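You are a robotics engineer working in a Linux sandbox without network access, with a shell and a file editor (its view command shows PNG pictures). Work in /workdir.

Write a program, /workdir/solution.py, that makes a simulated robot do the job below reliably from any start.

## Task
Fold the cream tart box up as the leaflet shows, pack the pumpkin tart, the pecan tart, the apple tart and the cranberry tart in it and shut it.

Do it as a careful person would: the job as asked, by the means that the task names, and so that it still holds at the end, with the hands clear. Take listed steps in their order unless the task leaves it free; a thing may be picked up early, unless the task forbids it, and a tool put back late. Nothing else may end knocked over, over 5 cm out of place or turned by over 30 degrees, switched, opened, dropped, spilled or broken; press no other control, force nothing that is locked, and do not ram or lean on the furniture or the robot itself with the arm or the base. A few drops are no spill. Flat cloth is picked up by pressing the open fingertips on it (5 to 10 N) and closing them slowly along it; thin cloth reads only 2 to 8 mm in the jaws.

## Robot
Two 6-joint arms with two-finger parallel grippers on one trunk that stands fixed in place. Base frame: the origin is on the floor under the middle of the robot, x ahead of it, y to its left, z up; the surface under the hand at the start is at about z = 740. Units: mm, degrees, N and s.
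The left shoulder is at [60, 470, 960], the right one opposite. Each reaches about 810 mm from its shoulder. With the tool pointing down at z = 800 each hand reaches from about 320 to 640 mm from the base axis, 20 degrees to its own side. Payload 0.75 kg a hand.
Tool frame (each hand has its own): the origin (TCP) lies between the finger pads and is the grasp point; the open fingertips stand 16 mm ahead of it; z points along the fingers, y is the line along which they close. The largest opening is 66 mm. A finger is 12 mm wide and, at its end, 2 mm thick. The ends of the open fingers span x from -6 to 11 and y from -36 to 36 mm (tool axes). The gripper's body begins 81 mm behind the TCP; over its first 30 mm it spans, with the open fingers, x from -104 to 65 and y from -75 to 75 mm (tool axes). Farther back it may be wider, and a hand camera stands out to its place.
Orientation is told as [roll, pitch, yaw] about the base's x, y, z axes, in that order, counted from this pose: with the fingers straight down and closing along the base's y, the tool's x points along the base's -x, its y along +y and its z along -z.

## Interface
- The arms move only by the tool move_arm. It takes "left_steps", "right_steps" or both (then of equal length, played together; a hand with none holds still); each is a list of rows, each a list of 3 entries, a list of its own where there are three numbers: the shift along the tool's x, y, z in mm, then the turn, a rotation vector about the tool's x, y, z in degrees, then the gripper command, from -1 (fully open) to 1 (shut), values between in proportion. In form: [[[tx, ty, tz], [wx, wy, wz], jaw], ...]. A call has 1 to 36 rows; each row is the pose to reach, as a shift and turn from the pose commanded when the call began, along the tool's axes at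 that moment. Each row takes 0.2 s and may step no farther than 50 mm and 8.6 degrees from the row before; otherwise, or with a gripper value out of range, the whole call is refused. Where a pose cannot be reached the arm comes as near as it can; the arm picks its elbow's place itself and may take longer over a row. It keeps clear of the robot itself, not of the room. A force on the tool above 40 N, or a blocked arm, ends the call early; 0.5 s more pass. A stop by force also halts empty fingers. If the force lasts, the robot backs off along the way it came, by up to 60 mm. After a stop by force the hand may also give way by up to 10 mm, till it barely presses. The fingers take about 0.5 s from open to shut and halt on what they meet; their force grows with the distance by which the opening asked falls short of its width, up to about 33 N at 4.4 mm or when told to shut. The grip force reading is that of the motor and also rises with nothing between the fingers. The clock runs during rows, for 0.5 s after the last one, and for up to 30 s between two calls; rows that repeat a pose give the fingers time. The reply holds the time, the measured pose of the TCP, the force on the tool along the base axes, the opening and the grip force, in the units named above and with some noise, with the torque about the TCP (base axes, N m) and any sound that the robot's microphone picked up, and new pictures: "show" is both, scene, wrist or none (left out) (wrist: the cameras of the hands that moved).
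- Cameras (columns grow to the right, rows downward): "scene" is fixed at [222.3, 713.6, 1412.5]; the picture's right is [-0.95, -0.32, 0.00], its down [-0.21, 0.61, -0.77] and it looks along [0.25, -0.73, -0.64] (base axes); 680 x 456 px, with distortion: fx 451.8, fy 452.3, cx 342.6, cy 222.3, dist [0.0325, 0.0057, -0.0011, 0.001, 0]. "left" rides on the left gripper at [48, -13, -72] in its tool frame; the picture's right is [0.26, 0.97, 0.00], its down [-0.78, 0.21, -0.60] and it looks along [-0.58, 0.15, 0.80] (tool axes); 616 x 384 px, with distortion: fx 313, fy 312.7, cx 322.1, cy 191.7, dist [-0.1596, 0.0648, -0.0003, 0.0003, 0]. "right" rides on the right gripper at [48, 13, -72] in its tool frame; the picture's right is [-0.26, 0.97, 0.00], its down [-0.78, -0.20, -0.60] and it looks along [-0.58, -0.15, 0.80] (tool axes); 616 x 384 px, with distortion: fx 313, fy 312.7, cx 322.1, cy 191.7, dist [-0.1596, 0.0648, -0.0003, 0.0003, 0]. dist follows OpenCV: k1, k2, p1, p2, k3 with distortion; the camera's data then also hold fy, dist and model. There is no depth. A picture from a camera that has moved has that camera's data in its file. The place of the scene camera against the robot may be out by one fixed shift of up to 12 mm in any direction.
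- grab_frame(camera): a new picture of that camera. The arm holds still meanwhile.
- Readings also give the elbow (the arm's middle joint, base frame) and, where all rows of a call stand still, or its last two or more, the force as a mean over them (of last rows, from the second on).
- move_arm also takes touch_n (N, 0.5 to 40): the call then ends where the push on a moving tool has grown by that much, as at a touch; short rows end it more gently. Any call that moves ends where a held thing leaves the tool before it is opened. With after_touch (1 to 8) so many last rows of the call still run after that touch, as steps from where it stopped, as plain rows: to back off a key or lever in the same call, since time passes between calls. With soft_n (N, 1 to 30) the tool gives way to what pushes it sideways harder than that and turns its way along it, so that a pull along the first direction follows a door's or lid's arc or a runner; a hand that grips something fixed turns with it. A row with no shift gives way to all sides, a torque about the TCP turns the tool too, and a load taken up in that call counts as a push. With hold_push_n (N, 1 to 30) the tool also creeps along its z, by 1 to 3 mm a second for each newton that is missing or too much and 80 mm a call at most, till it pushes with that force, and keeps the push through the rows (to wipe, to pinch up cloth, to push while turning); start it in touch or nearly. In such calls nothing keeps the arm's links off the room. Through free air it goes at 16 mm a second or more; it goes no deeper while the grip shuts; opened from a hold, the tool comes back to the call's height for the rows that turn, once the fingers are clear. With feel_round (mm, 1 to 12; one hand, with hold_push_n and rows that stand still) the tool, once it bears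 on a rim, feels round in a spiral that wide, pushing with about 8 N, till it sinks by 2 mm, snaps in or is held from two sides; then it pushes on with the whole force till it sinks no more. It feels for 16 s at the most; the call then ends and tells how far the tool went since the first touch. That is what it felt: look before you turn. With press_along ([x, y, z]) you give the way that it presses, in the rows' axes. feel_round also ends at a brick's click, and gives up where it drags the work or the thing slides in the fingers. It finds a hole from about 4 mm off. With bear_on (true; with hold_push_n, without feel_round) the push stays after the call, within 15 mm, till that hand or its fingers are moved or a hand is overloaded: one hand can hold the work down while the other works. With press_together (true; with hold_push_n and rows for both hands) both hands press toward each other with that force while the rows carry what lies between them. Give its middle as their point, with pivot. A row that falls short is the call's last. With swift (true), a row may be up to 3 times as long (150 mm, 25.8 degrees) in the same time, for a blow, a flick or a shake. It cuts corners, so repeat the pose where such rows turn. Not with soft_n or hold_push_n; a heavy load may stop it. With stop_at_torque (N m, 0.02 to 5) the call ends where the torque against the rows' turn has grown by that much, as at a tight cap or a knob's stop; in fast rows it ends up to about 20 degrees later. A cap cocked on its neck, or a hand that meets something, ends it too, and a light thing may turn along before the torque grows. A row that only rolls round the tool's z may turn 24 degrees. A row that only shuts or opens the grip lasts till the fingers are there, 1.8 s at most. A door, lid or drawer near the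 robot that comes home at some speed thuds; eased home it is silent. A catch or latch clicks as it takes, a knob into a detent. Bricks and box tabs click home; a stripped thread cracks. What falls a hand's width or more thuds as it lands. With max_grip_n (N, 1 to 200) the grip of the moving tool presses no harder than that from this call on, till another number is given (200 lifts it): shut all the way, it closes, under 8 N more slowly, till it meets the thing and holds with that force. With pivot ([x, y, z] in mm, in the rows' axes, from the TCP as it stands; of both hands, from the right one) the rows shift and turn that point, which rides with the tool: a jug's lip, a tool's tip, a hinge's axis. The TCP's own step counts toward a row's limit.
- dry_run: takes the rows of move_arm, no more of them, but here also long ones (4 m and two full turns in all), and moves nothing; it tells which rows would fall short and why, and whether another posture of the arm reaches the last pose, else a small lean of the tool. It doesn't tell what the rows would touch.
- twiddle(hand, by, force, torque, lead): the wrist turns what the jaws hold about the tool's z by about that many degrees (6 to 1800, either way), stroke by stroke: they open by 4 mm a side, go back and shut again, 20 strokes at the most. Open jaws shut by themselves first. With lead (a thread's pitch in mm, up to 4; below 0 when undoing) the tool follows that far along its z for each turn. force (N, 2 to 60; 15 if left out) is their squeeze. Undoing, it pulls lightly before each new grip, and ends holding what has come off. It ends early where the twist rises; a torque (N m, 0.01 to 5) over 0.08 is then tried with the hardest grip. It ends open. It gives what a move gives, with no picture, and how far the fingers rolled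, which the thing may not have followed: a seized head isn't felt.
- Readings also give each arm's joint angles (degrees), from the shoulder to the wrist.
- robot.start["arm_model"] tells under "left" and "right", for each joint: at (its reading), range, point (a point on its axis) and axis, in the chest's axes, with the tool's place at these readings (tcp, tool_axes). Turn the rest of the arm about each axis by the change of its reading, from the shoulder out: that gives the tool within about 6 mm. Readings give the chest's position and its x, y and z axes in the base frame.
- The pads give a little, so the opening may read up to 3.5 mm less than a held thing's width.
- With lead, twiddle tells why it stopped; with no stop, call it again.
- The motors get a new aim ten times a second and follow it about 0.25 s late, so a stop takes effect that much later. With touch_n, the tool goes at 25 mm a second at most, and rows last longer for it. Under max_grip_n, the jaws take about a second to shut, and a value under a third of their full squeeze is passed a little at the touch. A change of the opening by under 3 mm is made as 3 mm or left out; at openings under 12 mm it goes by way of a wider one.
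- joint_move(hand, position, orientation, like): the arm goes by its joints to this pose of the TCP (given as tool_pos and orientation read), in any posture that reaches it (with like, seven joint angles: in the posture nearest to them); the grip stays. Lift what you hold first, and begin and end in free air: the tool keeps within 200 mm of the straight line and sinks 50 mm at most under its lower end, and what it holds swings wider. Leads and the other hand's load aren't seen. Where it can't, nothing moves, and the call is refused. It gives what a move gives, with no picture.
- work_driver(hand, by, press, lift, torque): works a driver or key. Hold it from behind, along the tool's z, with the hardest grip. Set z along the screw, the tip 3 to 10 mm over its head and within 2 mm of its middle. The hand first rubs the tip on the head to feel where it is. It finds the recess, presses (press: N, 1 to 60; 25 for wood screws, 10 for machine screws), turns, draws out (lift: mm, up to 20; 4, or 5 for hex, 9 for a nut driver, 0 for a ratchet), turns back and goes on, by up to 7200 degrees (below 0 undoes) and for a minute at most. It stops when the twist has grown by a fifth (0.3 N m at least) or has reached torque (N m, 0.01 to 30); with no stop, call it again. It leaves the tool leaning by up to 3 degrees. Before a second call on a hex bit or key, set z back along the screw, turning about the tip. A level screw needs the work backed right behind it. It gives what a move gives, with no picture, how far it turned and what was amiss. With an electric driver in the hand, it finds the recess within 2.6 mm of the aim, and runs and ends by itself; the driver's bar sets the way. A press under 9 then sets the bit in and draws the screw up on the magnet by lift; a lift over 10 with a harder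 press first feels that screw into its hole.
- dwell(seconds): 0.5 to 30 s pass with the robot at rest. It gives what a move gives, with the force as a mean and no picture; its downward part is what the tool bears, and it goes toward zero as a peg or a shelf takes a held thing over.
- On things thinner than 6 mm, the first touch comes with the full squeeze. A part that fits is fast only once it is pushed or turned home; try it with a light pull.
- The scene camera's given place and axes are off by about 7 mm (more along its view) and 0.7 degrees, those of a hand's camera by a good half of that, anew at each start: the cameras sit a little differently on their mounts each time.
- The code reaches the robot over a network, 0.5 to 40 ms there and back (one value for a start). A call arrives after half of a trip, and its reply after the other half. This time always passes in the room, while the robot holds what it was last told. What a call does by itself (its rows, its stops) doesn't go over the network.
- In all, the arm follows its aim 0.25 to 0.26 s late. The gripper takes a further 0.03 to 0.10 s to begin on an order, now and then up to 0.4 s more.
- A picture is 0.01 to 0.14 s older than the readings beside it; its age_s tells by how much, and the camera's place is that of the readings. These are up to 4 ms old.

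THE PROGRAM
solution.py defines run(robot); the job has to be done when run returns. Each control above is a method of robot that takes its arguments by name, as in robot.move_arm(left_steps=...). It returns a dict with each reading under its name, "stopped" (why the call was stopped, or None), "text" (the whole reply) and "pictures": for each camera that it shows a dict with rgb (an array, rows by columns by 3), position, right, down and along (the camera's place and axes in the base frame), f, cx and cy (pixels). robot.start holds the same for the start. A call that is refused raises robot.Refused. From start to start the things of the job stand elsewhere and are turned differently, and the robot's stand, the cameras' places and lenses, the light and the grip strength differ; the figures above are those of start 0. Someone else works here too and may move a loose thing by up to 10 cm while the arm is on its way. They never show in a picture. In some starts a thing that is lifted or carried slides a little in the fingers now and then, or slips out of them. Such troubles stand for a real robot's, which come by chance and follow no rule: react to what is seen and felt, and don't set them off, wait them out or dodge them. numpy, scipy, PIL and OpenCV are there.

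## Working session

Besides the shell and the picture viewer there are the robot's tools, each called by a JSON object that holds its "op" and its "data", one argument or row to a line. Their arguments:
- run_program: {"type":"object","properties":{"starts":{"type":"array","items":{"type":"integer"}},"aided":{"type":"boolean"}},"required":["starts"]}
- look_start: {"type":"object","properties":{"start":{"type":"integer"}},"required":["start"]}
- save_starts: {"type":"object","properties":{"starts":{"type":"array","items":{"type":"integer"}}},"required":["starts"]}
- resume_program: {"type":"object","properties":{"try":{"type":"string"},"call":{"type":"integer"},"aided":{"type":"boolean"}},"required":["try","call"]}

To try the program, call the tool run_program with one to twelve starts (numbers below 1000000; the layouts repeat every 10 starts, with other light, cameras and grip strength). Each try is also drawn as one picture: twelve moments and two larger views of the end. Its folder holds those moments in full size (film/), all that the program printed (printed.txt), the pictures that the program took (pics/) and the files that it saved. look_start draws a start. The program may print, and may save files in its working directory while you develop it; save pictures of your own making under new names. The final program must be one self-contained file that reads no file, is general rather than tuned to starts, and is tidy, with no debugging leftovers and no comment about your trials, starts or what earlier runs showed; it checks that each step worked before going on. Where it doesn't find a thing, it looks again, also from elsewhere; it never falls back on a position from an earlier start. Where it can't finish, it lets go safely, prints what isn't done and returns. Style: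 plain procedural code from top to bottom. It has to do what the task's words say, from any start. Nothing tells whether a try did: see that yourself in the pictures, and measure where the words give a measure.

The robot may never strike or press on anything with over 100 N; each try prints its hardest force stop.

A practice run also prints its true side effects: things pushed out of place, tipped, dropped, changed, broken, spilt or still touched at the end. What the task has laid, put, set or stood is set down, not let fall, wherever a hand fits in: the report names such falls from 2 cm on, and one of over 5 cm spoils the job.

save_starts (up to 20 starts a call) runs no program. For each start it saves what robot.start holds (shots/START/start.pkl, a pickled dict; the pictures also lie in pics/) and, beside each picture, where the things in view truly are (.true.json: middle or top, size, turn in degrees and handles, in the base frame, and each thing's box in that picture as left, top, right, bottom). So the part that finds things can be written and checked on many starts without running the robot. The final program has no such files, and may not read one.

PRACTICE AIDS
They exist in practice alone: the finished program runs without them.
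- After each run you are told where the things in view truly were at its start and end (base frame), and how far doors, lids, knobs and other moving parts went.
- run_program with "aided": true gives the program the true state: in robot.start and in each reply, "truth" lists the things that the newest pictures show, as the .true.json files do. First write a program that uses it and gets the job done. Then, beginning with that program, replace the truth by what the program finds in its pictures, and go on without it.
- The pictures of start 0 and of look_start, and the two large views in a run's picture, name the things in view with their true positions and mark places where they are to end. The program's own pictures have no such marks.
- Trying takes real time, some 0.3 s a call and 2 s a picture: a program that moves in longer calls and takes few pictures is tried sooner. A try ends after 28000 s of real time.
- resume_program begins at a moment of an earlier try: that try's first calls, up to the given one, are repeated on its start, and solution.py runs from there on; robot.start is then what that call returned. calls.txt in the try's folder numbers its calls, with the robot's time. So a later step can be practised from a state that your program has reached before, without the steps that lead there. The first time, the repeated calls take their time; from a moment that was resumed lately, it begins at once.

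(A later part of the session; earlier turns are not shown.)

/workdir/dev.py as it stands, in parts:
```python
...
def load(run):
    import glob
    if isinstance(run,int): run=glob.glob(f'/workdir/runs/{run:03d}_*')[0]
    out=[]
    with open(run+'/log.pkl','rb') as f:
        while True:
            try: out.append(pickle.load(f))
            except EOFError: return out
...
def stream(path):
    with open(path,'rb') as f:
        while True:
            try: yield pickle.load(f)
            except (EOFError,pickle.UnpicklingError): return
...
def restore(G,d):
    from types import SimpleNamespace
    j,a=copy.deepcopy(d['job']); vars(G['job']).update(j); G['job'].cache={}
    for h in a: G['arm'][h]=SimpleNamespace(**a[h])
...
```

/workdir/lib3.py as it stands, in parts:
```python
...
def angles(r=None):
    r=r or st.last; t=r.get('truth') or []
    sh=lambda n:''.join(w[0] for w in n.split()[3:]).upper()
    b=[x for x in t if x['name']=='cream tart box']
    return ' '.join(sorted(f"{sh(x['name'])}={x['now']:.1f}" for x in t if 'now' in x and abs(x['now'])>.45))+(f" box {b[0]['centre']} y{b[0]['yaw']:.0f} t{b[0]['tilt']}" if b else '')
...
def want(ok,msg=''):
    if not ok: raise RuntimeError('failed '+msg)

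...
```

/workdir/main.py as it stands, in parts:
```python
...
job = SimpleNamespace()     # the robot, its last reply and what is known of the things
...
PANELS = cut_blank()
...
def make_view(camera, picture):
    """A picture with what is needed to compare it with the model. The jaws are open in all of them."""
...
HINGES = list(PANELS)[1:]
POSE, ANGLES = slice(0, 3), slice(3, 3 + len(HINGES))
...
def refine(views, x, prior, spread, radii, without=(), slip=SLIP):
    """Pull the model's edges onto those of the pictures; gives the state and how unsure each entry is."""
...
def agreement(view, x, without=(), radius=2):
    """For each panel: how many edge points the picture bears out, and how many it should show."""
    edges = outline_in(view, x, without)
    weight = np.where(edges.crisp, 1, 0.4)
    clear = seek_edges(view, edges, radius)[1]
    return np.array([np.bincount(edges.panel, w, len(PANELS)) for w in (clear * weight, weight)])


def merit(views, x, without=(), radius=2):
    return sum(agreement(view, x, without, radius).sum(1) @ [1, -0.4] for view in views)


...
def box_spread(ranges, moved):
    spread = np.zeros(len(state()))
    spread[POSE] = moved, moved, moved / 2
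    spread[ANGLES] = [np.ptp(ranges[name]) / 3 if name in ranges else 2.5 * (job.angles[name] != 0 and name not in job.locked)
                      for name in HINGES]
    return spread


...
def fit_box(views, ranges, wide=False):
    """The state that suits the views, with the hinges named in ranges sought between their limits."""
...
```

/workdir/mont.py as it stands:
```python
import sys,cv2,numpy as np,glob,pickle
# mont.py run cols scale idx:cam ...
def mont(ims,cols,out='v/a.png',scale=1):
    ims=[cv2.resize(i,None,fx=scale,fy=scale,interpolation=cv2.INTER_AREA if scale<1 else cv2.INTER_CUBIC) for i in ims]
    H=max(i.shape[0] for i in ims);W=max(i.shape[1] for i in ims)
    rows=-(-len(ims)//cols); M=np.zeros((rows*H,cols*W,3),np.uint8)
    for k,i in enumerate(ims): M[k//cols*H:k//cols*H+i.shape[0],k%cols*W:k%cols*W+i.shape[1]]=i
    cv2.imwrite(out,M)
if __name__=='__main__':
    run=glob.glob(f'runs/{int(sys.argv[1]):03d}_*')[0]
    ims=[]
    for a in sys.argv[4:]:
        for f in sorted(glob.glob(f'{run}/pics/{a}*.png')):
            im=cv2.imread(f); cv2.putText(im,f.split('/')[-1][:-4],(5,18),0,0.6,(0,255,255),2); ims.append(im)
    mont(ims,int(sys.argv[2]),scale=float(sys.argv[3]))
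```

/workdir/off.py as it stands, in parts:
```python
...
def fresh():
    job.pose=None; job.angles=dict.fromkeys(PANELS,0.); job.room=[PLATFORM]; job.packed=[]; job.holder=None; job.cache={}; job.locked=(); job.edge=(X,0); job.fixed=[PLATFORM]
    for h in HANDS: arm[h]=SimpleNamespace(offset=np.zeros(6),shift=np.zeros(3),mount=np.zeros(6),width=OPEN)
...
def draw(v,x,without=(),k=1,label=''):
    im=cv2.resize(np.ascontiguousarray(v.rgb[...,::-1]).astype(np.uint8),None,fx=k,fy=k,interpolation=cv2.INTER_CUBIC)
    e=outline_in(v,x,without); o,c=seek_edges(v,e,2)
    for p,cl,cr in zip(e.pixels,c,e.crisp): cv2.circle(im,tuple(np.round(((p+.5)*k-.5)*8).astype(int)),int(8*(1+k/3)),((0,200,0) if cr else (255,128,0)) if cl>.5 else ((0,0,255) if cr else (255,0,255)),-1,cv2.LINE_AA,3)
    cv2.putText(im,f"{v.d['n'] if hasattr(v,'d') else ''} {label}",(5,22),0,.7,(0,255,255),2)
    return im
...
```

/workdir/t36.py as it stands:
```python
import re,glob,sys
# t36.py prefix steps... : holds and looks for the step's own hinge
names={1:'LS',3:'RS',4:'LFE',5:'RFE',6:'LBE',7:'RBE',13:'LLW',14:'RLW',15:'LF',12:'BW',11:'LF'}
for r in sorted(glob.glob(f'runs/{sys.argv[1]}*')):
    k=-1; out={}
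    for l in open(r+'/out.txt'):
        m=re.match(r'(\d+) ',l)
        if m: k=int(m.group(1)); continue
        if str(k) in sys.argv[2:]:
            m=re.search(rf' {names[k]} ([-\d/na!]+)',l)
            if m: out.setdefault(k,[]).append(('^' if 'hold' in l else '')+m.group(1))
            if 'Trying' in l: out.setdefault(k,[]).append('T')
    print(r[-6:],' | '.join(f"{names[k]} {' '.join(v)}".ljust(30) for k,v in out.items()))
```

```bash
cd /workdir; cat > t42.py <<'E'
import sys,glob,dev,re
for pre in sys.argv[1:]:
  for r in sorted(glob.glob(f'runs/{pre}*')):
    try: M={d['tag']:d for d in dev.stream(r+'/marks.pkl')}
    except FileNotFoundError: continue
    g=lambda k,n: M[f'step{k}']['things'].get('cream tart box '+n,{}).get('now',float('nan')) if f'step{k}' in M else float('nan')
    t=open(r+'/out.txt').read(); rolled=re.findall(r'rolled \[[^]]*\] (.*?) n \d+',t)
    print(r[5:],'LS',*['%.0f'%g(k,'left side') for k in (4,5,6,7,8,10)],'| RS',*['%.0f'%g(k,'right side') for k in (4,5,6,7,8,10)],'| ears',*['%.0f'%g(10,n+' ear') for n in ('left front','right front','left back','right back')],'| WT/IW',*['%.0f'%g(10,n) for n in ('wall top','inner wall')],'|',rolled[:1], len(rolled))
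E
python t42.py 088 089; sed -n '/^4 /,/^8 /p' runs/089_start42/out.txt | cut -c1-150
```

```text
088_start30 LS 93 82 82 80 80 83 | RS 94 94 84 84 82 81 | ears 81 84 88 89 | WT/IW 54 23 | ['FW 88 WT 76 IW 85 LS 88 LFE 90 RS 88 RFE 89'] 1
088_start31 LS 94 83 83 80 80 89 | RS 94 94 83 83 84 88 | ears 92 84 91 91 | WT/IW 63 11 | ['FW 89 WT 93 IW 68 RFE 90'] 1
088_start32 LS 93 82 82 80 80 84 | RS 94 94 83 83 82 79 | ears 86 86 88 89 | WT/IW 59 26 | ['FW 89 WT 86 IW 78 LS 89 RS 89'] 1
088_start33 LS 92 82 82 78 78 81 | RS 94 94 83 83 83 82 | ears 81 88 89 90 | WT/IW 53 23 | ['FW 89 WT 57 IW 102 LS 87 LFE 90 RS 87'] 2
088_start34 LS 93 82 82 79 79 88 | RS 94 94 83 83 83 88 | ears 82 82 90 89 | WT/IW 53 26 | ['FW 89 WT 87 IW 74 LFE 90 RFE 90'] 1
088_start35 LS 93 82 82 79 79 89 | RS 94 94 84 83 83 88 | ears 84 84 90 90 | WT/IW 62 10 | ['FW 89 WT 94 IW 66 LFE 90 RFE 90'] 1
088_start36 LS 93 82 83 78 78 80 | RS 94 94 83 83 83 79 | ears 86 88 89 89 | WT/IW 56 24 | ['FW 84 WT 5 IW 124 LS 90 RS 90'] 4
088_start37 LS 94 83 83 79 79 79 | RS 94 94 83 83 83 80 | ears 87 86 89 90 | WT/IW 57 23 | ['FW 88 WT 80 IW 82 LS 88 RS 88'] 1
088_start38 LS 91 81 81 77 77 85 | RS 95 94 83 83 82 80 | ears 78 86 90 91 | WT/IW 42 26 | ['FW 83 WT 3 IW 124 LS 90 RS 90'] 4
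088_start39 LS 92 79 79 81 81 80 | RS 92 92 81 81 79 88 | ears 89 82 88 89 | WT/IW 54 27 | ['FW 89 WT 44 IW 106 LS 85 RFE 90'] 2
089_start40 LS 92 81 81 80 80 82 | RS 94 94 84 84 82 83 | ears 79 86 88 90 | WT/IW 61 10 | ['FW 88 WT 71 IW 91 LS 88 RS 88 RFE 90'] 1
089_start41 LS 93 83 83 79 79 85 | RS 94 94 82 82 82 87 | ears 86 86 91 89 | WT/IW 57 26 | ['FW 89 WT 71 IW 92'] 1
089_start42 LS 93 82 82 80 80 80 | RS 94 94 84 84 82 80 | ears 84 84 88 88 | WT/IW 56 22 | ['FW 89 WT 42 IW 104 LS 85 LFE 89 RS 85 RFE 89'] 2
089_start43 LS 92 81 82 80 80 83 | RS 94 94 83 83 82 80 | ears 84 87 88 89 | WT/IW 55 22 | ['FW 89 WT 51 IW 104 LFE 90 RS 86'] 2
089_start44 LS 93 82 82 79 79 83 | RS 94 94 83 83 86 84 | ears 86 87 92 91 | WT/IW 67 11 | ['FW 89 WT 53 IW 105 LBE 96'] 1
089_start45 LS 93 82 82 79 79 82 | RS 94 94 84 84 83 83 | ears 83 86 89 89 | WT/IW 54 22 | ['FW 89 IW 109 LS 86 RS 87'] 2
089_start46 LS 93 82 82 80 80 80 | RS 94 94 83 83 82 81 | ears 83 85 89 90 | WT/IW 52 24 | ['FW 89 WT 62 IW 100 LS 87 LFE 90 RS 87 RFE 90'] 1
089_start47 LS 94 83 83 79 79 88 | RS 94 94 84 84 83 86 | ears 81 83 91 89 | WT/IW 52 25 | ['FW 89 WT 83 IW 81 LFE 90 RFE 90'] 1
089_start48 LS 93 82 82 82 82 88 | RS 95 95 83 83 83 88 | ears 82 82 92 91 | WT/IW 51 22 | ['FW 89 WT 85 IW 79 LFE 90 RFE 90'] 4
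089_start49 LS 93 82 83 81 81 nan | RS 94 94 83 83 82 nan | ears nan nan nan nan | WT/IW nan nan | [] 0
089_start56 LS 93 82 82 80 80 81 | RS 94 94 85 85 83 81 | ears 87 86 89 89 | WT/IW 57 23 | ['FW 89 WT 75 IW 89 LS 88 RS 88'] 1
089_start58 LS 92 82 82 80 80 83 | RS 94 94 83 83 82 90 | ears 78 90 89 90 | WT/IW 39 25 | ['FW 89 IW 105'] 3
4 fold the left front ear n 224 t 380
   hand right cost 0.0 clear 18 posture 0 n 224
      hold [ 0.6 -0.7  0.6] LS 85 LFE 151 n 238
   look 2 [378.9  -1.5  19.3] err [ 0.6  0.6 -0.4] LS 82/82 LFE 87/86 n 250
5 fold the right front ear n 250 t 424
   hand right cost 4.0 clear 18 posture 0 n 250
      hold [0.1 0.  0.3] RS 85 RFE 147 n 265
   look 4 [378.7  -1.2  19.2] err [-0.5  1.9 -0.5] RS 84/84 RFE 84/84 n 285
6 fold the left back ear n 285 t 477
   carry [378.7  -1.2  19.2] [380. 125. -18.] n 285
   look 2 [378.8 122.4 -18.4] err [-0.1  0.5 -0.1]  n 303
   hand left cost 0.0 clear 18 posture 0 n 303
      hold [-0.  -2.1  0. ] LBE 156 n 317
   look 2 [379.4 122.7 -18.3] err [0.5 0.8 0. ] LS 79/80 LBE 88/89 n 331
7 fold the right back ear n 331 t 556
   hand left cost 0.0 clear 18 posture 0 n 331
      hold [ 0.2 -1.6  0.1] RBE 154 n 345
   look 2 [379.4 123.3 -18.3] err [ 0.5  1.4 -0. ] RS 82/82 RBE 87/89 n 357
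8 lift the inner wall n 357 t 599
```

```bash
cd /workdir; cat src/i_place.py; sed -n '/^def look(/,/^def look_for/p' src/d_find.py | head -120
```

```text
# ---------------------------------------------------------------- sliding the box to where the hands reach

PLACES = lattice(np.arange(300, 521, 20), np.arange(-100, 221, 25), np.arange(-30, 71, 12))


def suits(plan, poses):
    """How well each of these places of the box suits a step."""
    score = 2 * standing_room(plan.boxes, poses, job.room) - 20
    live = score > -18
    if live.any():
        score[live] = np.minimum(score[live], np.max([s[0].max((1, 2)) for s in rate(plan, poses[live], 3).values()], 0))
    return np.where(live, score, -99)


def standing_walls():
    return [name for name in SIDES + ('front wall',) * bool(job.locked) if 65 < job.angles[name] < 110]


def best_places(steps):
    """Places for the box, best first, that suit as many of the coming steps as can be done without moving it again."""
    places = PLACES if standing_walls() else lattice(np.arange(300, 521, 10), np.arange(-100, 221, 15), job.pose[2:])
    worst, total = np.zeros((2, len(places)))
    for k, step in enumerate(steps):
        loss = (step.scores() if places is PLACES else suits(step.nominal(), places)) - step.scores().max()
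        if k and np.minimum(worst, loss).max() < -4 and not step.follows:
            break
        worst, total = np.minimum(worst, loss), total + loss
    way = np.abs(places - job.pose) @ [1 / 100, 1 / 100, 1 / 20]
    return places[np.argsort(-(worst + total / 4 - way))[:12]]


def drag_path(goal):
    """Places that the box can slide through to the goal without touching anything, or None."""
    boxes = [shape(job.angles)]
    need = min(8, standing_room(boxes, job.pose[None], job.room)[0] - 0.5)
    detours = lattice((0, -40, 40, -80), (0, -40, 40, 80), (0, -15, 15))
    for detour in detours[np.argsort(np.abs(detours).sum(1))]:
        middle = (job.pose + goal) / 2 + detour
        path = np.vstack([np.linspace(job.pose, middle, 9)[:-1], np.linspace(middle, goal, 9)])
        if standing_room(boxes, path, job.room).min() >= need:
            return path
    return None


def follow(choices, path):
    """The hand and the choice with which it goes farthest along the path, and the places that it gets through."""
    choices, found = task(choices).work, []
    for hand in HANDS:
        room, posture = reach_room(hand, choices, path, job.room)
        room = np.minimum.accumulate(np.where(posture == posture[0], np.minimum(room, [c.clear for c in choices]), -1))
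        found += [((r > 3).sum(), r[r > 3].min(initial=ENOUGH) - c.cost, hand, c.way, k) for c, r, k in zip(choices, room.T, posture[0])]
    count, _, hand, way, posture = max(found, key=lambda f: f[:2])
    if count < 3:
        raise Trouble('no hand can move the box')
    get_ready(SimpleNamespace(hand=hand, way=way, posture=posture, help=None))
    return hand, way, np.vstack([job.pose, path[1:count]])


def drag(path):
    """Press the fingertips on the floor of the flat blank and slide it along the path."""
    box, choices = shape(job.angles), []
    for heading, lean in itertools.product(range(0, 360, 20), (0, 15, -15, 30, -30)):
        R = turn(Z, heading) @ turn(Y, lean) @ DOWN
        down = spot(standing(R, OPEN, 0, 2 * CARD * Z), R, OPEN, box)
        choices.append(option(abs(lean) / 6, [raised(down), down]))
    hand, way, path = follow(choices, path)
    p, R, *_ = way[-1]
    go(hand, [(p + 15 * Z, R, OPEN, NO_FORCE)], step=30)
    go(hand, [(p + 2 * Z, R, OPEN, NO_FORCE), (p, R, OPEN, -22 * Z)], step=8, rest=1, newtons=7)
    pulls = 6 * unit(np.diff(path, axis=0) * [1, 1, 0] + 1e-6) - 22 * Z
    move(hand, [(*placed(way[-1:], pose)[0][:3], pull) for pose, pull in zip(path[1:], pulls)], step=10, gliding=True)
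    job.pose = path[-1]
    lift_off(hand)


def carry(path):
    """Take a standing wall by its faces and draw the box along the path."""
    box, choices = shape(job.angles), []
    for name, offset, slant, flip in itertools.product(standing_walls(), (0, -35, 35), LEANS, FLIPS):
        panel, (Q, t) = PANELS[name], box.places[name]
        R, tip = Q @ tool_axes(turn(Z, slant) @ -panel.outward, flip * Z), panel.hinge + 32 * panel.outward + offset * panel.axis
        down = spot(t + Q @ tip - R @ fingertip(0, 0) + 3 * Y * (name == 'front wall'), R, 26, box, family(name))
        choices.append(option(abs(slant) / 6 + abs(offset) / 20, [raised(down), down]))
    hand, way, path = follow(choices, path)
    go(hand, way[-1:], step=14)
    grip(hand, 0, rest=1, max_grip_n=200)
    if not 1 < opening(hand) < 14:
        raise Trouble('the fingers missed the wall')
    lifted = [(way[-1][0] + 2 * Z, way[-1][1], 0, NO_FORCE)]
    move(hand, [placed(lifted, pose)[0] for pose in path], step=12, degrees=3)
    job.pose = path[-1]
    shift(hand, -2 * Z, rest=1)
    grip(hand, 26, rest=1)
    lift_off(hand)


def expect(step, angles):
    """Lay a step out for a box that comes to it with these angles; both results are worked out when first asked for."""
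    step.before = dict(angles)
    step.nominal = functools.cache(lambda: step.plan(step.before, step.name, step.top))
    step.scores = functools.cache(lambda: suits(step.nominal(), PLACES))


def make_room(steps):
    """Slide the box elsewhere if the first of these steps, with those that must follow it there, cannot well be done where it is."""
    group = steps[:1] + list(itertools.takewhile(lambda step: step.follows, steps[1:]))
    for tolerance in (6, 9, 12):
        for step in group:
            expect(step, job.angles)
        if all(suits(step.nominal(), job.pose[None])[0] > step.scores().max() - tolerance for step in group):
            return
        path = next((path for path in map(drag_path, best_places(steps)) if path is not None), None)
        if path is None or np.abs(path[-1] - path[0]).max() < 4:
            return
        (carry if standing_walls() else drag)(path)
        look(wide=True)
def look(ranges=None, wide=False):
    """Look at the box from as many sides as it takes to know its place and the hinges named in ranges."""
    ranges, views = ranges or {}, []
    moving = [name for name in HINGES if set(lineage(name)) & set(ranges)] or ['floor']
    places = folded(job.angles)
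    middle = np.mean([places[name][1] + places[name][0] @ PANELS[name].outline.mean(0) for name in moving], 0)
    targets = [on_table(middle * t) for t in (0.3, 0.8)]
    for view in telling_views(HANDS, targets, (330,) if wide else (250, 310), box_spread(ranges, 5), 30):
        views.append(view)
        if len(views) < 2:
            continue
        x, unsure = fit_box(views, ranges, wide)
        found, expected = sum(agreement(v, x) for v in views)
        shown = all(found[k] >= 0.45 * expected[k] - 2 for k in range(len(PANELS)))
        if found.sum() > 80 and found.sum() > 0.65 * expected.sum() and (shown or len(views) > 3) and unsure[:2].max() < 1:
            adopt(x)
            return views
        wide = wide or found.sum() < 0.5 * expected.sum()
        if len(views) == 5:
            break
    raise Trouble('the box is not where or as it should be')


def glance(hand, earlier=()):
    """Check from where the hand hovers that the box is still there, and correct its place a little.

    Edges in deep shade may not show, so a doubt that a proper look has just settled is not raised again.
    """
    views, prior = [*earlier, still_photo(hand)], state()
    x, _ = refine(views, prior, prior, box_spread({}, 2), (7, 4, 3))
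    found, expected = agreement(views[-1], x).sum(1)
    if found < 0.4 * expected - 8 or np.abs(x - prior)[POSE].max() > 8:
        if np.abs(job.doubted - job.pose).max() < 4:
            return list(earlier)
        job.doubted = job.pose
        raise Trouble('the box is not where it was')
    if share(views, x)[0] > 25:
        job.pose = x[POSE]
    return views
```

```bash
cd /workdir; sed -n '/^def box_spread/,/^def look(/p' src/d_find.py; sed -n '/^def refine/,/^def /p' src/c_see.py; sed -n '/^def finger_points/,/^def /p' src/a_arm.py; python t36.py 089 13 14 | head -40
```

```text
def box_spread(ranges, moved):
    spread = np.zeros(len(state()))
    spread[POSE] = moved, moved, moved / 2
    spread[ANGLES] = [np.ptp(ranges[name]) / 3 if name in ranges else 2.5 * (job.angles[name] != 0 and name not in job.locked)
                      for name in HINGES]
    return spread


def place_box(views, prior, ranges, wide):
    """Fit the box's place by the panels whose hinges are known."""
    spread, starts = box_spread({}, 15), [prior]
    if wide:
        for pose, _ in search_box(views, prior[2] + np.arange(-44, 45, 4), prior):
            starts.append(np.r_[pose, prior[3:]])
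    best = (-np.inf, prior)
    for start in starts:
        for view in views:
            view.slip = np.zeros(6)
        view = max(views, key=lambda v: outline_in(v, start, ranges).crisp.sum())
        guesses = slide_outline(view, start, [0, 1, 2], (20, 20, 9), (2, 2, 1.5), ranges)
        for guess in [np.zeros(3)] + guesses:
            x = np.r_[start[POSE] + guess, start[3:]]
            x, _ = refine(views, x, x, spread, (6, 4, 3), ranges)
            best = max(best, (merit(views, x, ranges), x), key=lambda found: found[0])
    return best[1]


def fit_box(views, ranges, wide=False):
    """The state that suits the views, with the hinges named in ranges sought between their limits."""
    prior, spread = state(), box_spread(ranges, 15)
    beam, todo = [place_box(views, prior, ranges, wide)], [name for name in HINGES if name in ranges]
    prior[POSE] = beam[0][POSE]
    for view in views:
        view.slip = np.zeros(6)
    while todo:
        name, tries = todo.pop(0), []
        count, within = (4, np.inf) if name == 'front wall' else (2, 8)      # the front wall shows few edges of its own
        k, values = ANGLES.start + HINGES.index(name), np.arange(ranges[name][0], ranges[name][1] + 1, 3.0)
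        if name == 'wall top':
            continue
        for x in beam:
            trial = np.tile(x, (len(values), 1))
            trial[:, k] = values
            if name == 'inner wall':
                trial[:, k - 1] = np.clip(values * 0.5 + 0.5 * (prior[k - 1] - prior[k]), -10, 90)
                trial[:, k] -= trial[:, k - 1]
            score = np.array([merit(views, t, todo, 3) for t in trial])
            for _ in range(count):
                i = score.argmax()
                t, _ = refine(views, trial[i], prior, spread, (4, 3), todo)
                tries.append((merit(views, t, todo) - ((t[k] - prior[k]) / spread[k]) ** 2 / 2, t))
                score[max(i - 2, 0):i + 3] = -np.inf
        tries.sort(key=lambda found: -found[0])
        beam = [t for m, t in tries[:count] if m == tries[0][0] or (m > tries[0][0] - within and np.abs(t - tries[0][1]).max() > 4)]
    return refine(views, beam[0], prior, spread, (3, 2))


def look(ranges=None, wide=False):
def refine(views, x, prior, spread, radii, without=(), slip=SLIP):
    """Pull the model's edges onto those of the pictures; gives the state and how unsure each entry is."""
    n, x = len(x), x.copy()
    weight = 1 / np.maximum(np.r_[spread, np.tile(slip, len(views))], 1e-4) ** 2
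    for radius in radii:
        found = []
        for i, view in enumerate(views):
            edges = outline_in(view, x, without)
            offset, clear = seek_edges(view, edges, radius)
            rates = np.einsum('ni,nij->nj', edges.way, pixel_rates(view, x, edges))
            found.append((np.r_[:n, n + 6 * i:n + 6 * i + 6], rates, offset, clear * np.where(edges.crisp, 1, 0.5)))
        away, change = np.r_[x - prior, np.concatenate([view.slip for view in views])], np.zeros(len(weight))
        for scale in (radius, radius / 2, radius / 4, radius / 4):
            H, g = np.diag(weight), -weight * away
            for columns, rates, offset, clear in found:
                w = clear / (1 + ((offset - rates @ change[columns]) / scale) ** 2) ** 2 / 2
                H[np.ix_(columns, columns)] += (rates.T * w) @ rates
                g[columns] += (rates.T * w) @ offset
            change = np.linalg.solve(H, g)
        x += change[:n]
        for view, step in zip(views, change[n:].reshape(-1, 6)):
            view.slip = view.slip + step
    return x, np.sqrt(np.diag(np.linalg.inv(H))[:n])


def agreement(view, x, without=(), radius=2):
def finger_points(width, side=0):
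    """Points on the edges of one finger (side 1 or -1) or of both (0)."""
    if not side:
        return np.vstack([finger_points(width, 1), finger_points(width, -1)])
    depth = np.array([0, 1, 2, 3, 4, 5.5, 7, 8.5, 10, 12, 14, 16, 18, 20, 23, 25, 28, 31, 34, 37, 40, 45, 50, 60, 72, 85])
    taper = np.minimum(depth, 45)
    return np.vstack([np.column_stack([x, side * (width / 2 + y), 16 - depth])
                      for x in (-3 - 0.31 * taper, 8 + 0.22 * taper) for y in (0 * taper, 2 + 0.38 * taper)])


def fingertip(width, side):
tart40 LLW ^157 86/86 ^156 94/93      | RLW ^157 86/84 ^157 95/94     
tart41 LLW ^158 87/86                 | RLW ^157 87/84                
tart42 LLW ^157 85/85 ^154 95/93      | RLW ^157 88/85                
tart43 
tart44 LLW ^158 86/85                 | RLW ^157 89/86                
tart45 LLW ^158 85/85 ^156 91/94      | RLW ^157 85/84 ^158 96/95     
tart46 LLW T ^157 86/85 ^157 94/94    | RLW ^157 86/85                
tart47 LLW ^157 86/86                 | RLW ^157 85/84 ^158 96/95     
tart48 
tart49 
tart56 LLW ^159 85/85 ^157 94/94      | RLW ^157 87/84                
tart58 
```

```bash
cd /workdir; cat t20.py off.py | head -70; sed -n '/^8 /,$p' runs/089_start49/out.txt | cut -c1-170; cat t21.py | head -30
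```

```text
from off import *
import sys
np.set_printoptions(precision=2,suppress=True,linewidth=200)
def at(run,n):
    fresh(); L=dev.load(glob.glob(f'runs/{run}*')[0]); s=[d for d in L if d['tag']=='surveyed'][0]; dev.restore(vars(M),s)
    d=[d for d in L if d['n']==n and 'job' in d and d['call']!='mark'][0]; dev.restore(vars(M),d)
    return L,views_of([e for e in L if e['n']<=n],lambda e:e['n']==n)[0]
if __name__=='__main__':
    L,v=at(sys.argv[1],int(sys.argv[2])); kind=sys.argv[3]
    print(job.tarts[kind],centre_tart([v],kind,job.tarts[kind][:2],8))
    c=colours(v); print('table',np.exp(np.log(cv2.GaussianBlur(v.rgb,(0,0),.8)+5)[0,0]-c[0,0]))
    for r in (9,12,15,22,23.5):
        px=project(v,camera_pose(v,state()),job.tarts[kind]+8.5*Z+r*RING); print(r,np.median(pick_pixels(c,px)@HUE,0),px.mean(0),in_sight(v,camera_pose(v,state()),job.tarts[kind]+8.5*Z+r*RING).mean())
import numpy as np, cv2, dev, glob, pickle, time, copy
import main as M
from main import *
from mont import mont
def fresh():
    job.pose=None; job.angles=dict.fromkeys(PANELS,0.); job.room=[PLATFORM]; job.packed=[]; job.holder=None; job.cache={}; job.locked=(); job.edge=(X,0); job.fixed=[PLATFORM]
    for h in HANDS: arm[h]=SimpleNamespace(offset=np.zeros(6),shift=np.zeros(3),mount=np.zeros(6),width=OPEN)
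def views_of(L,pred=lambda d:True):
    out=[]
    for d in L:
        if 'left_tool_pos' in d['r']: job.reply=d['r']
        for c,p in (d['r'].get('pictures') or {}).items():
            if pred(d): v=make_view(c,p); v.d=d; out.append(v)
    return out
def draw(v,x,without=(),k=1,label=''):
    im=cv2.resize(np.ascontiguousarray(v.rgb[...,::-1]).astype(np.uint8),None,fx=k,fy=k,interpolation=cv2.INTER_CUBIC)
    e=outline_in(v,x,without); o,c=seek_edges(v,e,2)
    for p,cl,cr in zip(e.pixels,c,e.crisp): cv2.circle(im,tuple(np.round(((p+.5)*k-.5)*8).astype(int)),int(8*(1+k/3)),((0,200,0) if cr else (255,128,0)) if cl>.5 else ((0,0,255) if cr else (255,0,255)),-1,cv2.LINE_AA,3)
    cv2.putText(im,f"{v.d['n'] if hasattr(v,'d') else ''} {label}",(5,22),0,.7,(0,255,255),2)
    return im
def truepose(L):
    for d in L:
        for t in d['r'].get('truth') or []:
            if t['name']=='cream tart box': return np.array([*t['centre'][:2],t['yaw']],float)
def truth_of(L):
    T={}
    for d in L:
        for t in d['r'].get('truth') or []: T[t['name']]=t
    return T
8 lift the inner wall n 333 t 551
   hand left cost 0.0 clear 14 posture 0 n 333
      hold [ 0.9  4.8 -0.7] WT 7 IW 50 n 351
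   look 2 [407.  151.5 -16.8] err [ 0.4 -0.6 -0.2] WT 8/0 IW 8/18 RFE 82/80 n 361
9 fold the front wall n 361 t 595
   hand right cost 2.0 clear 18 posture 0 n 361
      hold [-0.3 -0.1  0.2] WT 91 IW 37 LFE 79 RFE 87 n 376
   look 2 [406.5 152.4 -16.8] err [-0.1  0.3 -0.2] FW 28/26 WT 52/51 IW -16/25! LS 84/84 LFE 82/79 RFE 87/87 n 388
   hand right cost 2.0 clear 18 posture 0 n 388
      hold [-0.3  0.2  0.3] FW -0 WT 26 IW 14 n 404
   look 2 [406.8 153.  -16.8] err [ 0.3  1.  -0.2] FW 14/13 WT 53/40! IW 1/18! n 416
   hand right cost 2.0 clear 18 posture 0 n 416
      hold [-0.4 -0.9 -0.1] FW -0 WT 28 IW 15 n 432
   look 2 [406.7 152.7 -16.7] err [ 0.1  0.6 -0.1] WT 46/40 IW 7/18 n 444
   hand right cost 0.0 clear 18 posture 0 n 444
      hold [ 0.2 -0.9  0.3] FW 0 WT 29 IW 16 n 460
   look 2 [407.  152.8 -16.5] err [1.4 0.7 0.1] WT 53/40! IW 2/18! n 474
GIVING UP too many tries
calls 479 robot s 811.6 real s 1469 cpu 120 14:36:40
from t20 import *
ims=[]
for run in sorted(glob.glob('runs/07[57]_start*')):
    fresh(); L=dev.load(run); s=[d for d in L if d['tag']=='surveyed']
    if not s: continue
    dev.restore(vars(M),s[0]); job.locked=(); home=dict(job.tarts)
    V=views_of(L,lambda e:e['tag']=='tarts' or (e['tag']=='s16' and e['call']=='grab_frame'))
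    for v in V[:2]+([V[2]] if '077' in run else []):
        out=[]
        for k in FILLINGS:
            m,f=find_tart([v],k); out.append('%.2f d%.1f'%(f,np.linalg.norm(m-home[k])))
        print(run[5:],v.d['n'],' | '.join(out))
        if len(ims)<6 or '077' in run:
            g=lattice(np.arange(-35,35,.5),np.arange(-35,35,.5)).reshape(140,140,3)
            ims.append(np.hstack([pick_pixels(v.rgb,project(v,camera_pose(v,state()),home[k]+8.5*Z+g)) for k in FILLINGS])[...,::-1].astype(np.uint8).copy())
mont(ims,2,scale=1)
```

```bash
cd /workdir; grep -l "asked" *.py | grep -v -e solution -e tail; for f in $(grep -l "asked" t*.py | grep -v tail); do echo "# $f"; head -c 1800 $f; done; sed -n '/^def merit/,/^def /p;/^def agreement/,/^def /p' src/c_see.py
```

```text
main.py
def agreement(view, x, without=(), radius=2):
    """For each panel: how many edge points the picture bears out, and how many it should show."""
    edges = outline_in(view, x, without)
    weight = np.where(edges.crisp, 1, 0.4)
    clear = seek_edges(view, edges, radius)[1]
    return np.array([np.bincount(edges.panel, w, len(PANELS)) for w in (clear * weight, weight)])


def merit(views, x, without=(), radius=2):
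def merit(views, x, without=(), radius=2):
    return sum(agreement(view, x, without, radius).sum(1) @ [1, -0.4] for view in views)


def slide_outline(view, x, columns, spans, steps, without=()):
```

```bash
cd /workdir; cat > t43.py <<'E'
from off import *
import sys
np.set_printoptions(precision=1,suppress=True,linewidth=200)
AB=lambda n:''.join(w[0] for w in n.split()).upper()
def looks(run,want=lambda ranges:True):
    """yields (n, ranges, wide, views, truth angles) with the job restored"""
    fresh(); L=dev.load(run); s=[d for d in L if d['tag']=='surveyed']
    if not s: return
    dev.restore(vars(M),s[0])
    for i,d in enumerate(L):
        if d['call']=='mark' and d['tag']=='look':
            dev.restore(vars(M),d); ranges,wide=job.asked
            if not want(ranges or {}): continue
            V=[]; T=None
            for e in L[i+1:]:
                if e['tag']!='look' or e['call']=='mark': break
                if 'left_tool_pos' in e['r']: job.reply=e['r']
                for c,p in (e['r'].get('pictures') or {}).items():
                    v=make_view(c,p); v.d=e; V.append(v); T=e['things']
            if V: yield d['n'],ranges,wide,V,{n:T['cream tart box '+n]['now'] for n in HINGES if 'cream tart box '+n in T}
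if __name__=='__main__':
    run=glob.glob(f'runs/{sys.argv[1]}*')[0]; n0=int(sys.argv[2])
    for n,ranges,wide,V,A in looks(run,lambda r:bool(r)):
        if n<=n0<=V[-1].d['n']:
            print(n,ranges,wide,len(V),{k:round(job.angles[k]) for k in ranges})
            x,u=fit_box(V,ranges,wide); print(*[f'{AB(k)} {x[ANGLES][HINGES.index(k)]:.0f}/{A[k]:.0f}' for k in ranges],'merit',merit(V,x))
            ims=[draw(v,x,k=2) for v in V[:2]]
            t=x.copy()
            for k in ranges: t[ANGLES.start+HINGES.index(k)]=A[k]
            t,_=refine(V,t,t,box_spread({},3),(3,2)); print('true merit',merit(V,t),*[f'{AB(k)} {t[ANGLES][HINGES.index(k)]:.0f}' for k in ranges])
            ims+=[draw(v,t,k=2) for v in V[:2]]
            mont(ims,2,scale=.7)
E
python t43.py 089_start49 388
```

```text
380 {'front wall': (0, 80), 'wall top': (0, 90), 'inner wall': (0, 130)} False 2 {'front wall': 42, 'wall top': 68, 'inner wall': 18}
FW 28/26 WT 52/51 IW -16/25 merit 202.08007311940196
true merit 204.1024506509304 FW 28 WT 51 IW 25
```

View /workdir/v/a.png

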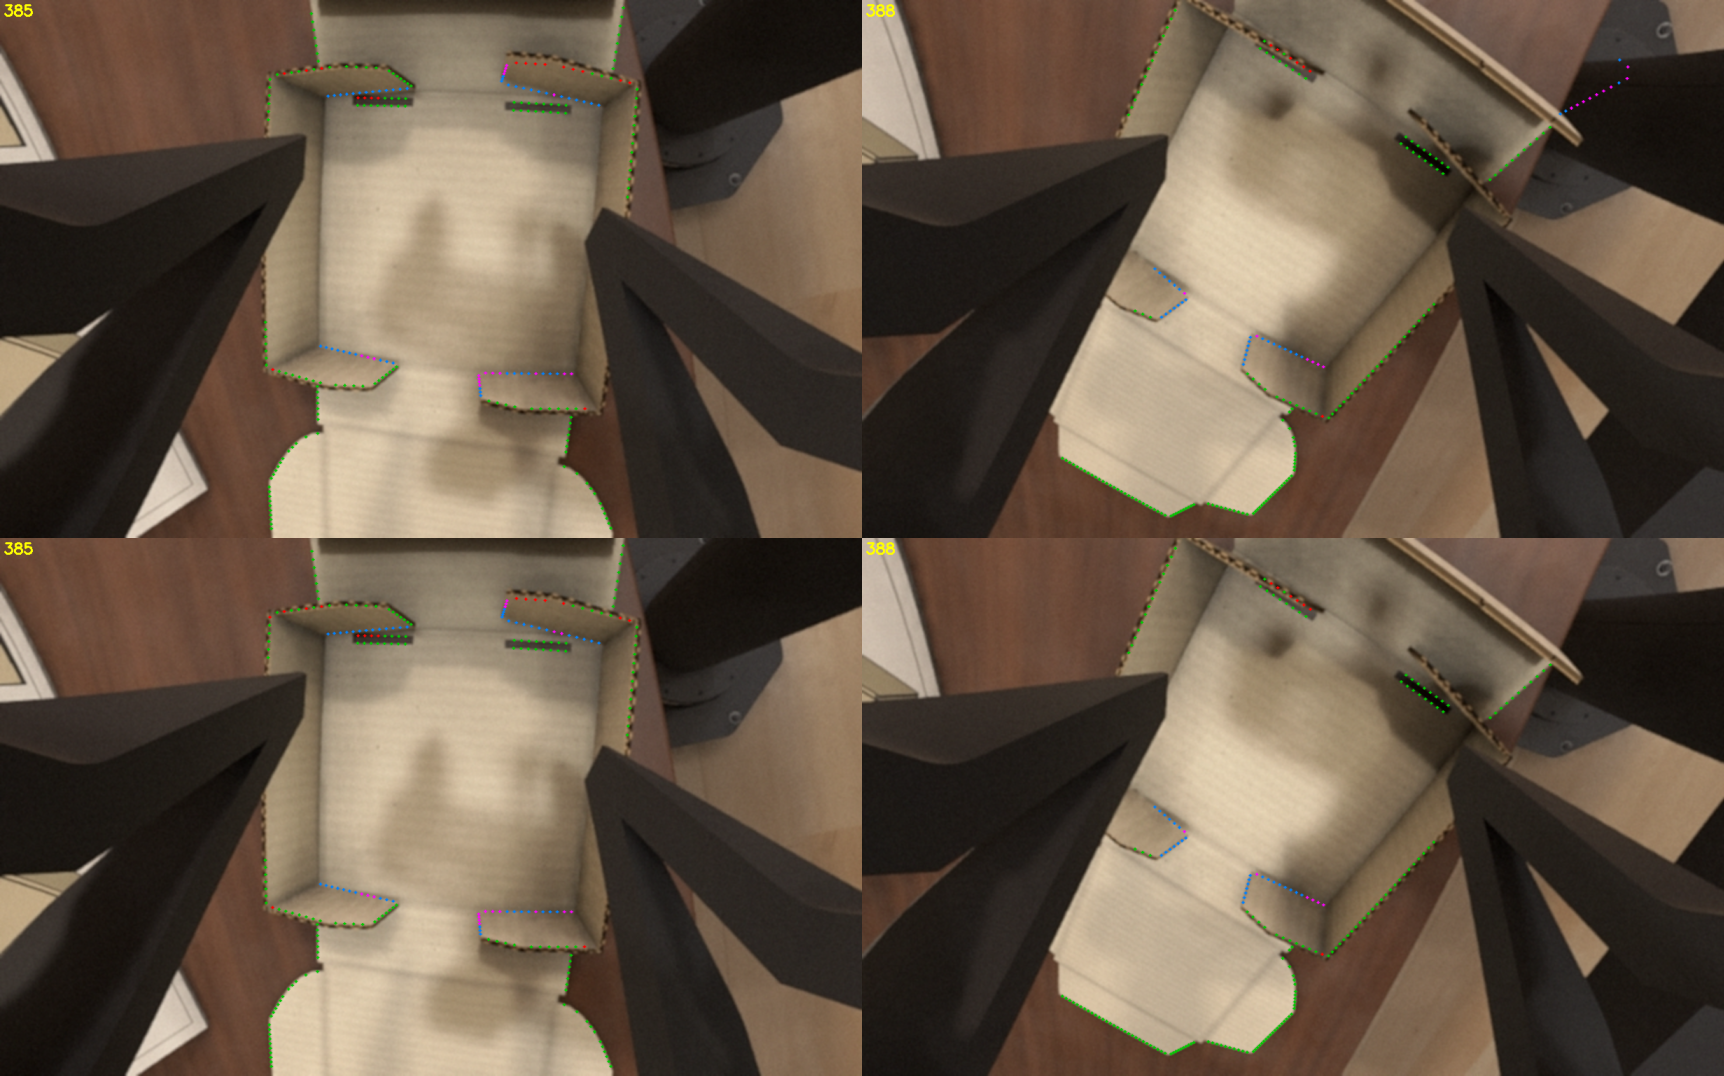

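```bash
cd /workdir; sed -n '/^def photo/,/^def box_spread/p' src/d_find.py | head -110; cat > t44.py <<'E'
from t43 import *
import multiprocessing as mp
def job_(run):
    out=[]
    for n,ranges,wide,V,A in looks(run,lambda r:bool(r)):
        prior=dict(job.angles)
        try: x,u=fit_box(V,ranges,wide)
        except Exception as e: print(run,n,e); continue
        found,expected=sum(agreement(v,x) for v in V)
        for k in ranges:
            if k in A:
                i=HINGES.index(k); j=list(PANELS).index(k)
                out.append((run[5:],n,len(V),k,x[ANGLES][i],A[k],u[ANGLES][i],found[j],expected[j],ranges[k],prior[k]))
    return out
if __name__=='__main__':
    runs=sorted(sum([glob.glob(f'runs/{p}*') for p in sys.argv[1:]],[]))
    with mp.Pool(2) as P: R=sum(P.map(job_,runs,1),[])
    pickle.dump(R,open('v/looks.pkl','wb'))
E
time python t44.py 089
```

```text
def photo_from(hand, q):
    park(OTHER[hand])
    travel(hand, q)
    return still_photo(hand)


def still_photo(hand):
    grip(hand, OPEN) if arm[hand].width < OPEN else None
    wait(0.5)
    return photo(hand)


def on_table(point):
    Q, t = frame(job.pose)
    return t + Q @ point


def share(views, x, without=()):
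    """Number of edge points that the views bear out, and their share of those expected."""
    found, expected = sum(agreement(view, x, without).sum(1) for view in views)
    return found, found / (expected + 1)


def line_up(view, x, spans):
    """Turn and shift the camera of one view until it agrees with the flat blank; says whether it does."""
    view.slip, tries = np.zeros(6), []
    for guess in slide_outline(view, x, [-3, -2, -1], spans, (0.7, 0.7, 2)):
        view.slip = np.r_[0, 0, 0, guess]
        refine([view], x, x, 0 * x, (12, 8, 5, 3), slip=[12, 12, 12, 5, 5, 5])
        tries.append((merit([view], x), view.slip))
        view.slip = np.zeros(6)
    view.slip = max(tries, key=lambda t: t[0])[1]
    found, part = share([view], x)
    return found > 40 and part > 0.6


def calibrate(blank_spread=(25, 25, 4)):
    """Fit both arms' errors and the blank's place to pictures of the flat blank."""
    prior, spread = state(), np.zeros(len(state()))
    spread[POSE] = blank_spread
    for hand in HANDS:
        prior[FIXES[hand]], spread[FIXES[hand]] = 0, [1, 0.5, 0.5, 2, 2, 3, 7, 2, 2, 3, 3, 4, 0.3, 0.3, 0.3]
    x, views = state(), []
    for hand in HANDS:
        wanted, misses = np.zeros(len(x)), 0
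        wanted[FIXES[hand]] = spread[FIXES[hand]]
        for view in telling_views([hand], [on_table([0, y, 0]) for y in (-30, 80)], (240, 320), wanted, 120):
            if line_up(view, x, (9, 9, 8)):
                views.append(view)
                x, _ = refine(views, x, prior, spread, (4, 4))
                adopt(x)
            else:
                misses += 1
            if misses > 3 or sum(v.camera == hand for v in views) == 9:
                break
        if sum(v.camera == hand for v in views) < 9:
            return None
    x, _ = refine(views, x, prior, spread, (3, 3))
    if min(share([view], x)[1] for view in views) < 0.5 or max(np.abs(view.slip / SLIP).max() for view in views) > 6:
        return None
    adopt(x)
    for hand in HANDS:
        arm[hand].offset, arm[hand].shift, arm[hand].mount = np.split(x[FIXES[hand]], [6, 9])
        arm[hand].q = joints(hand)
        arm[hand].p, arm[hand].R = measured(hand)
    return views


def overview():
    views = []
    for hand in HANDS:
        for y in (-30, 260):
            qs = viewpoints(hand, np.array([460, -MIRROR[hand] * y, TABLE]), (430,))
            qs = qs[forward(hand, qs)[0][:, 0] < 400]
            views.append(photo_from(hand, qs[np.abs(qs - parked(hand)).sum(1).argmin()]))
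    park(hand)
    return views + [photo('scene')]


def leaflet_blocks(pose):
    Q, t = frame(pose)
    return [block(Q @ turn(X, 63), t, (-215, 0, -10), (215, 300, 4)), block(Q, t, (-215, 0, 0), (215, 195, 20))]


def board_block(pose):
    return block(*frame(pose), (-87, -102, 0), (87, 102, 36))


def survey(views):
    """Find the blank, the leaflet, the board and the table's edge, and calibrate the arms."""
    for _ in range(4):
        views = views + overview()
        job.pose = search_box(views, np.arange(-180, 180, 4))[0][0]
        job.room = [PLATFORM] + leaflet_blocks(search_leaflet(views)[0])
        close = calibrate()
        if close:
            break
        views = []
    else:
        raise Trouble('the flat blank was not found')
    views = close + views
    leaflet, job.board = leaflet_blocks(search_leaflet(views)[0]), search_board(views)[0]
    job.fixed = [PLATFORM] + leaflet
    job.room = job.fixed + [board_block(job.board)]
    job.edge = search_table_edge(views, [(R, middle, half + 5) for R, middle, half in job.room[1:] + box_blocks()])


def box_spread(ranges, moved):
real	2m49.668s
user	5m19.335s
sys	0m6.480s
```

```bash
cd /workdir; sed -n '/^def viewpoints/,/^def photo_from/p' src/d_find.py; python - <<'E'
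import pickle,numpy as np
R=pickle.load(open('v/looks.pkl','rb')); AB=lambda n:''.join(w[0] for w in n.split()).upper()
print(len(R))
for r in R:
    e=r[4]-r[5]
    if abs(e)>(7 if r[3] not in('wall top','inner wall') else 14): print(r[0],r[1],r[2],AB(r[3]),'est %.0f true %.0f unsure %.1f found %.0f/%.0f'%r[4:9],r[9],round(r[10]))
for k in sorted({r[3] for r in R}):
    S=[r for r in R if r[3]==k]; print(AB(k),len(S),'unsure pct',np.round(np.percentile([r[6] for r in S],[10,50,90,100]),1),'found',np.round(np.percentile([r[7] for r in S],[0,10,50,90])),'err',np.round(np.percentile([abs(r[4]-r[5]) for r in S],[50,90,100]),1))
E
```

```text
def viewpoints(hand, target, distances):
    """Joint angles, in free air, from which the hand's camera has the target in the open part of its picture."""
    view = job.first_views[hand]
    offsets = [view.place + d * unit(view.axes @ [0, -0.2, 1]) for d in distances]
    p = np.concatenate([target - VIEW_AXES @ offset for offset in offsets])
    q, room = inverse(hand, p, np.tile(VIEW_AXES, (len(offsets), 1, 1)))
    q = q[0][(room[0] > 12) & (p[:, 2] > TABLE + 100)]
    return q[air(hand, q, other=False) > 45]


def imagine(hand, q):
    """The view that the hand would have at these joint angles, with the other arm parked."""
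    view = SimpleNamespace(**vars(job.first_views[hand]))
    view.read, view.slip = q - arm[hand].offset, np.zeros(6)
    view.balls = arm_balls(OTHER[hand], parked(OTHER[hand]), OPEN)
    return view


def information(view, x):
    edges = outline_in(view, x)
    rates = np.einsum('ni,nij->nj', edges.way, pixel_rates(view, x, edges))
    H = (rates.T * np.where(edges.crisp, 0.3, 0.03)) @ rates
    return H[:-6, :-6] - H[:-6, -6:] @ np.linalg.solve(H[-6:, -6:] + np.diag(1 / SLIP ** 2), H[-6:, :-6])


def telling_views(hands, targets, distances, spread, count):
    """One viewpoint after another, each the one that adds most to what the earlier ones tell."""
    x, choices, random = state(), [], np.random.default_rng(job.looks)
    job.looks += 1
    for hand in hands:
        qs = np.vstack([viewpoints(hand, target, distances) for target in targets])
        choices += [(hand, q, information(imagine(hand, q), x) * np.outer(spread, spread)) for q in random.permutation(qs)[:count]]
    known = np.eye(len(x))
    while choices:
        gains = [np.linalg.slogdet(known + H)[1] - np.abs(q - joints(hand)).max() / 150 for hand, q, H in choices]
        hand, q, H = choices.pop(int(np.argmax(gains)))
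        try:
            view = photo_from(hand, q)
        except (Trouble, job.robot.Refused):
            continue
        known += H
        yield view


def park(hand):
    if np.abs(joints(hand) - parked(hand)).max() > 8:
        travel(hand, parked(hand))


def photo_from(hand, q):
625
089_start40 468 3 WT est 92 true 77 unsure 7.8 found 61/61 (0, 90) 86
089_start40 468 3 IW est 87 true 102 unsure 7.8 found 33/37 (20, 185) 93
089_start40 468 3 RFE est 80 true 90 unsure 0.6 found 17/37 (80, 100) 90
089_start41 966 5 BW est 94 true 34 unsure 0.8 found 14/43 (10, 93) 88
089_start41 966 5 L est 87 true 20 unsure 0.8 found 3/149 (10, 98) 92
089_start41 966 5 LF est 86 true 65 unsure 13.3 found 7/30 (60, 100) 86
089_start41 989 5 L est 50 true 20 unsure 1.7 found 7/67 (10, 98) 11
089_start42 506 4 WT est 105 true 74 unsure 5.5 found 49/49 (0, 90) 86
089_start42 506 4 IW est 74 true 105 unsure 5.7 found 46/54 (20, 185) 93
089_start42 506 4 RFE est 80 true 90 unsure 1.1 found 2/2 (80, 100) 90
089_start42 559 4 WT est 94 true 80 unsure 4.6 found 89/90 (0, 90) 86
089_start42 559 4 IW est 84 true 100 unsure 4.6 found 42/48 (20, 185) 93
089_start42 559 4 RFE est 81 true 90 unsure 0.9 found 11/39 (80, 100) 90
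089_start42 1046 3 LF est 72 true 87 unsure 1.0 found 22/24 (60, 100) 86
089_start43 468 4 RFE est 81 true 90 unsure 0.6 found 17/45 (80, 100) 90
089_start45 561 4 WT est 92 true 74 unsure 5.4 found 56/56 (0, 90) 86
089_start45 561 4 IW est 86 true 105 unsure 5.5 found 41/47 (20, 185) 93
089_start45 561 4 LFE est 81 true 90 unsure 0.6 found 29/69 (80, 100) 90
089_start45 615 4 WT est 96 true 78 unsure 5.5 found 59/59 (0, 90) 86
089_start45 615 4 IW est 83 true 101 unsure 5.5 found 42/47 (20, 185) 93
089_start46 549 2 LFE est 99 true 90 unsure 0.8 found 13/32 (80, 100) 90
089_start46 1110 5 BW est 80 true 88 unsure 3.2 found 0/15 (10, 93) 88
089_start46 1110 5 L est 101 true 93 unsure 2.9 found 0/20 (10, 98) 92
089_start46 1127 5 BW est 26 true 88 unsure 1.9 found 0/59 (10, 93) 25
089_start46 1127 5 L est 41 true 93 unsure 2.6 found 0/37 (10, 98) 8
089_start46 1127 5 LF est 71 true 87 unsure 3.4 found 12/137 (60, 100) 69
089_start47 424 4 IW est 10 true 25 unsure 6.4 found 63/82 (0, 130) 18
089_start47 507 2 LFE est 82 true 90 unsure 1.1 found 7/13 (80, 100) 90
089_start47 507 2 RFE est 82 true 90 unsure 0.9 found 6/8 (80, 100) 90
089_start47 1041 4 LF est 74 true 88 unsure 0.7 found 40/40 (60, 100) 86
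089_start48 584 3 LFE est 100 true 90 unsure 0.6 found 11/26 (80, 100) 90
089_start48 584 3 RFE est 100 true 90 unsure 0.6 found 15/26 (80, 100) 90
089_start48 726 2 IW est 120 true 102 unsure 11.5 found 23/36 (20, 185) 93
089_start49 380 2 IW est -16 true 25 unsure 24.9 found 2/5 (0, 130) 18
089_start49 408 2 IW est 1 true 18 unsure 17.6 found 19/19 (0, 130) 18
089_start49 464 2 IW est 2 true 18 unsure 13.6 found 25/25 (0, 130) 18
089_start56 437 2 IW est 6 true 23 unsure 8.5 found 38/38 (0, 130) 18
089_start56 519 4 WT est 95 true 80 unsure 5.3 found 110/110 (0, 90) 86
089_start56 519 4 IW est 83 true 100 unsure 5.4 found 29/30 (20, 185) 93
089_start56 519 4 LFE est 81 true 90 unsure 0.7 found 10/37 (80, 100) 90
089_start58 296 2 LFE est -1 true 87 unsure 0.7 found 17/29 (-55, 120) 88
089_start58 375 2 RFE est -1 true 85 unsure 0.5 found 13/20 (-55, 120) 88
089_start58 829 4 FW est 69 true 52 unsure 1.2 found 19/63 (20, 96) 90
089_start58 829 4 IW est -21 true 71 unsure 15.1 found 27/85 (20, 185) 93
BW 56 unsure pct [0.5 0.6 0.9 3.2] found [ 0. 23. 48. 77.] err [ 1.1  2.4 62.1]
FW 49 unsure pct [0.3 0.8 1.2 1.5] found [ 0.  7. 34. 68.] err [ 0.7  2.1 17.7]
IW 49 unsure pct [ 5.1  6.3 15.2 24.9] found [ 2. 23. 39. 65.] err [ 9.9 17.6 91.7]
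LBE 24 unsure pct [0.5 0.7 1.1 1.4] found [16. 22. 32. 57.] err [0.8 1.5 1.8]
LFE 45 unsure pct [0.5 0.7 1.2 1.6] found [ 4.  7. 19. 43.] err [ 1.4  8.1 87.7]
LLW 14 unsure pct [0.4 0.4 0.7 0.9] found [ 58.  73.  95. 130.] err [0.8 1.6 2.2]
LS 69 unsure pct [0.2 0.3 0.4 0.7] found [  4.  54.  90. 148.] err [0.3 0.8 3.4]
L 56 unsure pct [0.5 0.8 1.3 2.9] found [0. 0. 0. 9.] err [ 0.8  2.6 67.7]
LF 65 unsure pct [ 0.6  1.2  4.3 13.3] found [  0.  16.  44. 104.] err [ 1.4  4.6 21.1]
RBE 24 unsure pct [0.4 0.6 0.8 0.8] found [19. 25. 36. 61.] err [0.8 1.2 1.9]
RFE 45 unsure pct [0.4 0.6 1.2 2.1] found [ 2.  5. 17. 61.] err [ 0.8  8.5 85.3]
RLW 11 unsure pct [0.6 1.  1.3 2.1] found [ 38.  39.  69. 120.] err [1.8 2.7 2.9]
RS 69 unsure pct [0.3 0.4 0.6 0.7] found [ 38.  41.  68. 115.] err [0.3 0.8 1. ]
WT 49 unsure pct [ 5.2  6.  13.7 22.9] found [ 0.  0.  0. 77.] err [ 8.3 14.8 31.6]
```

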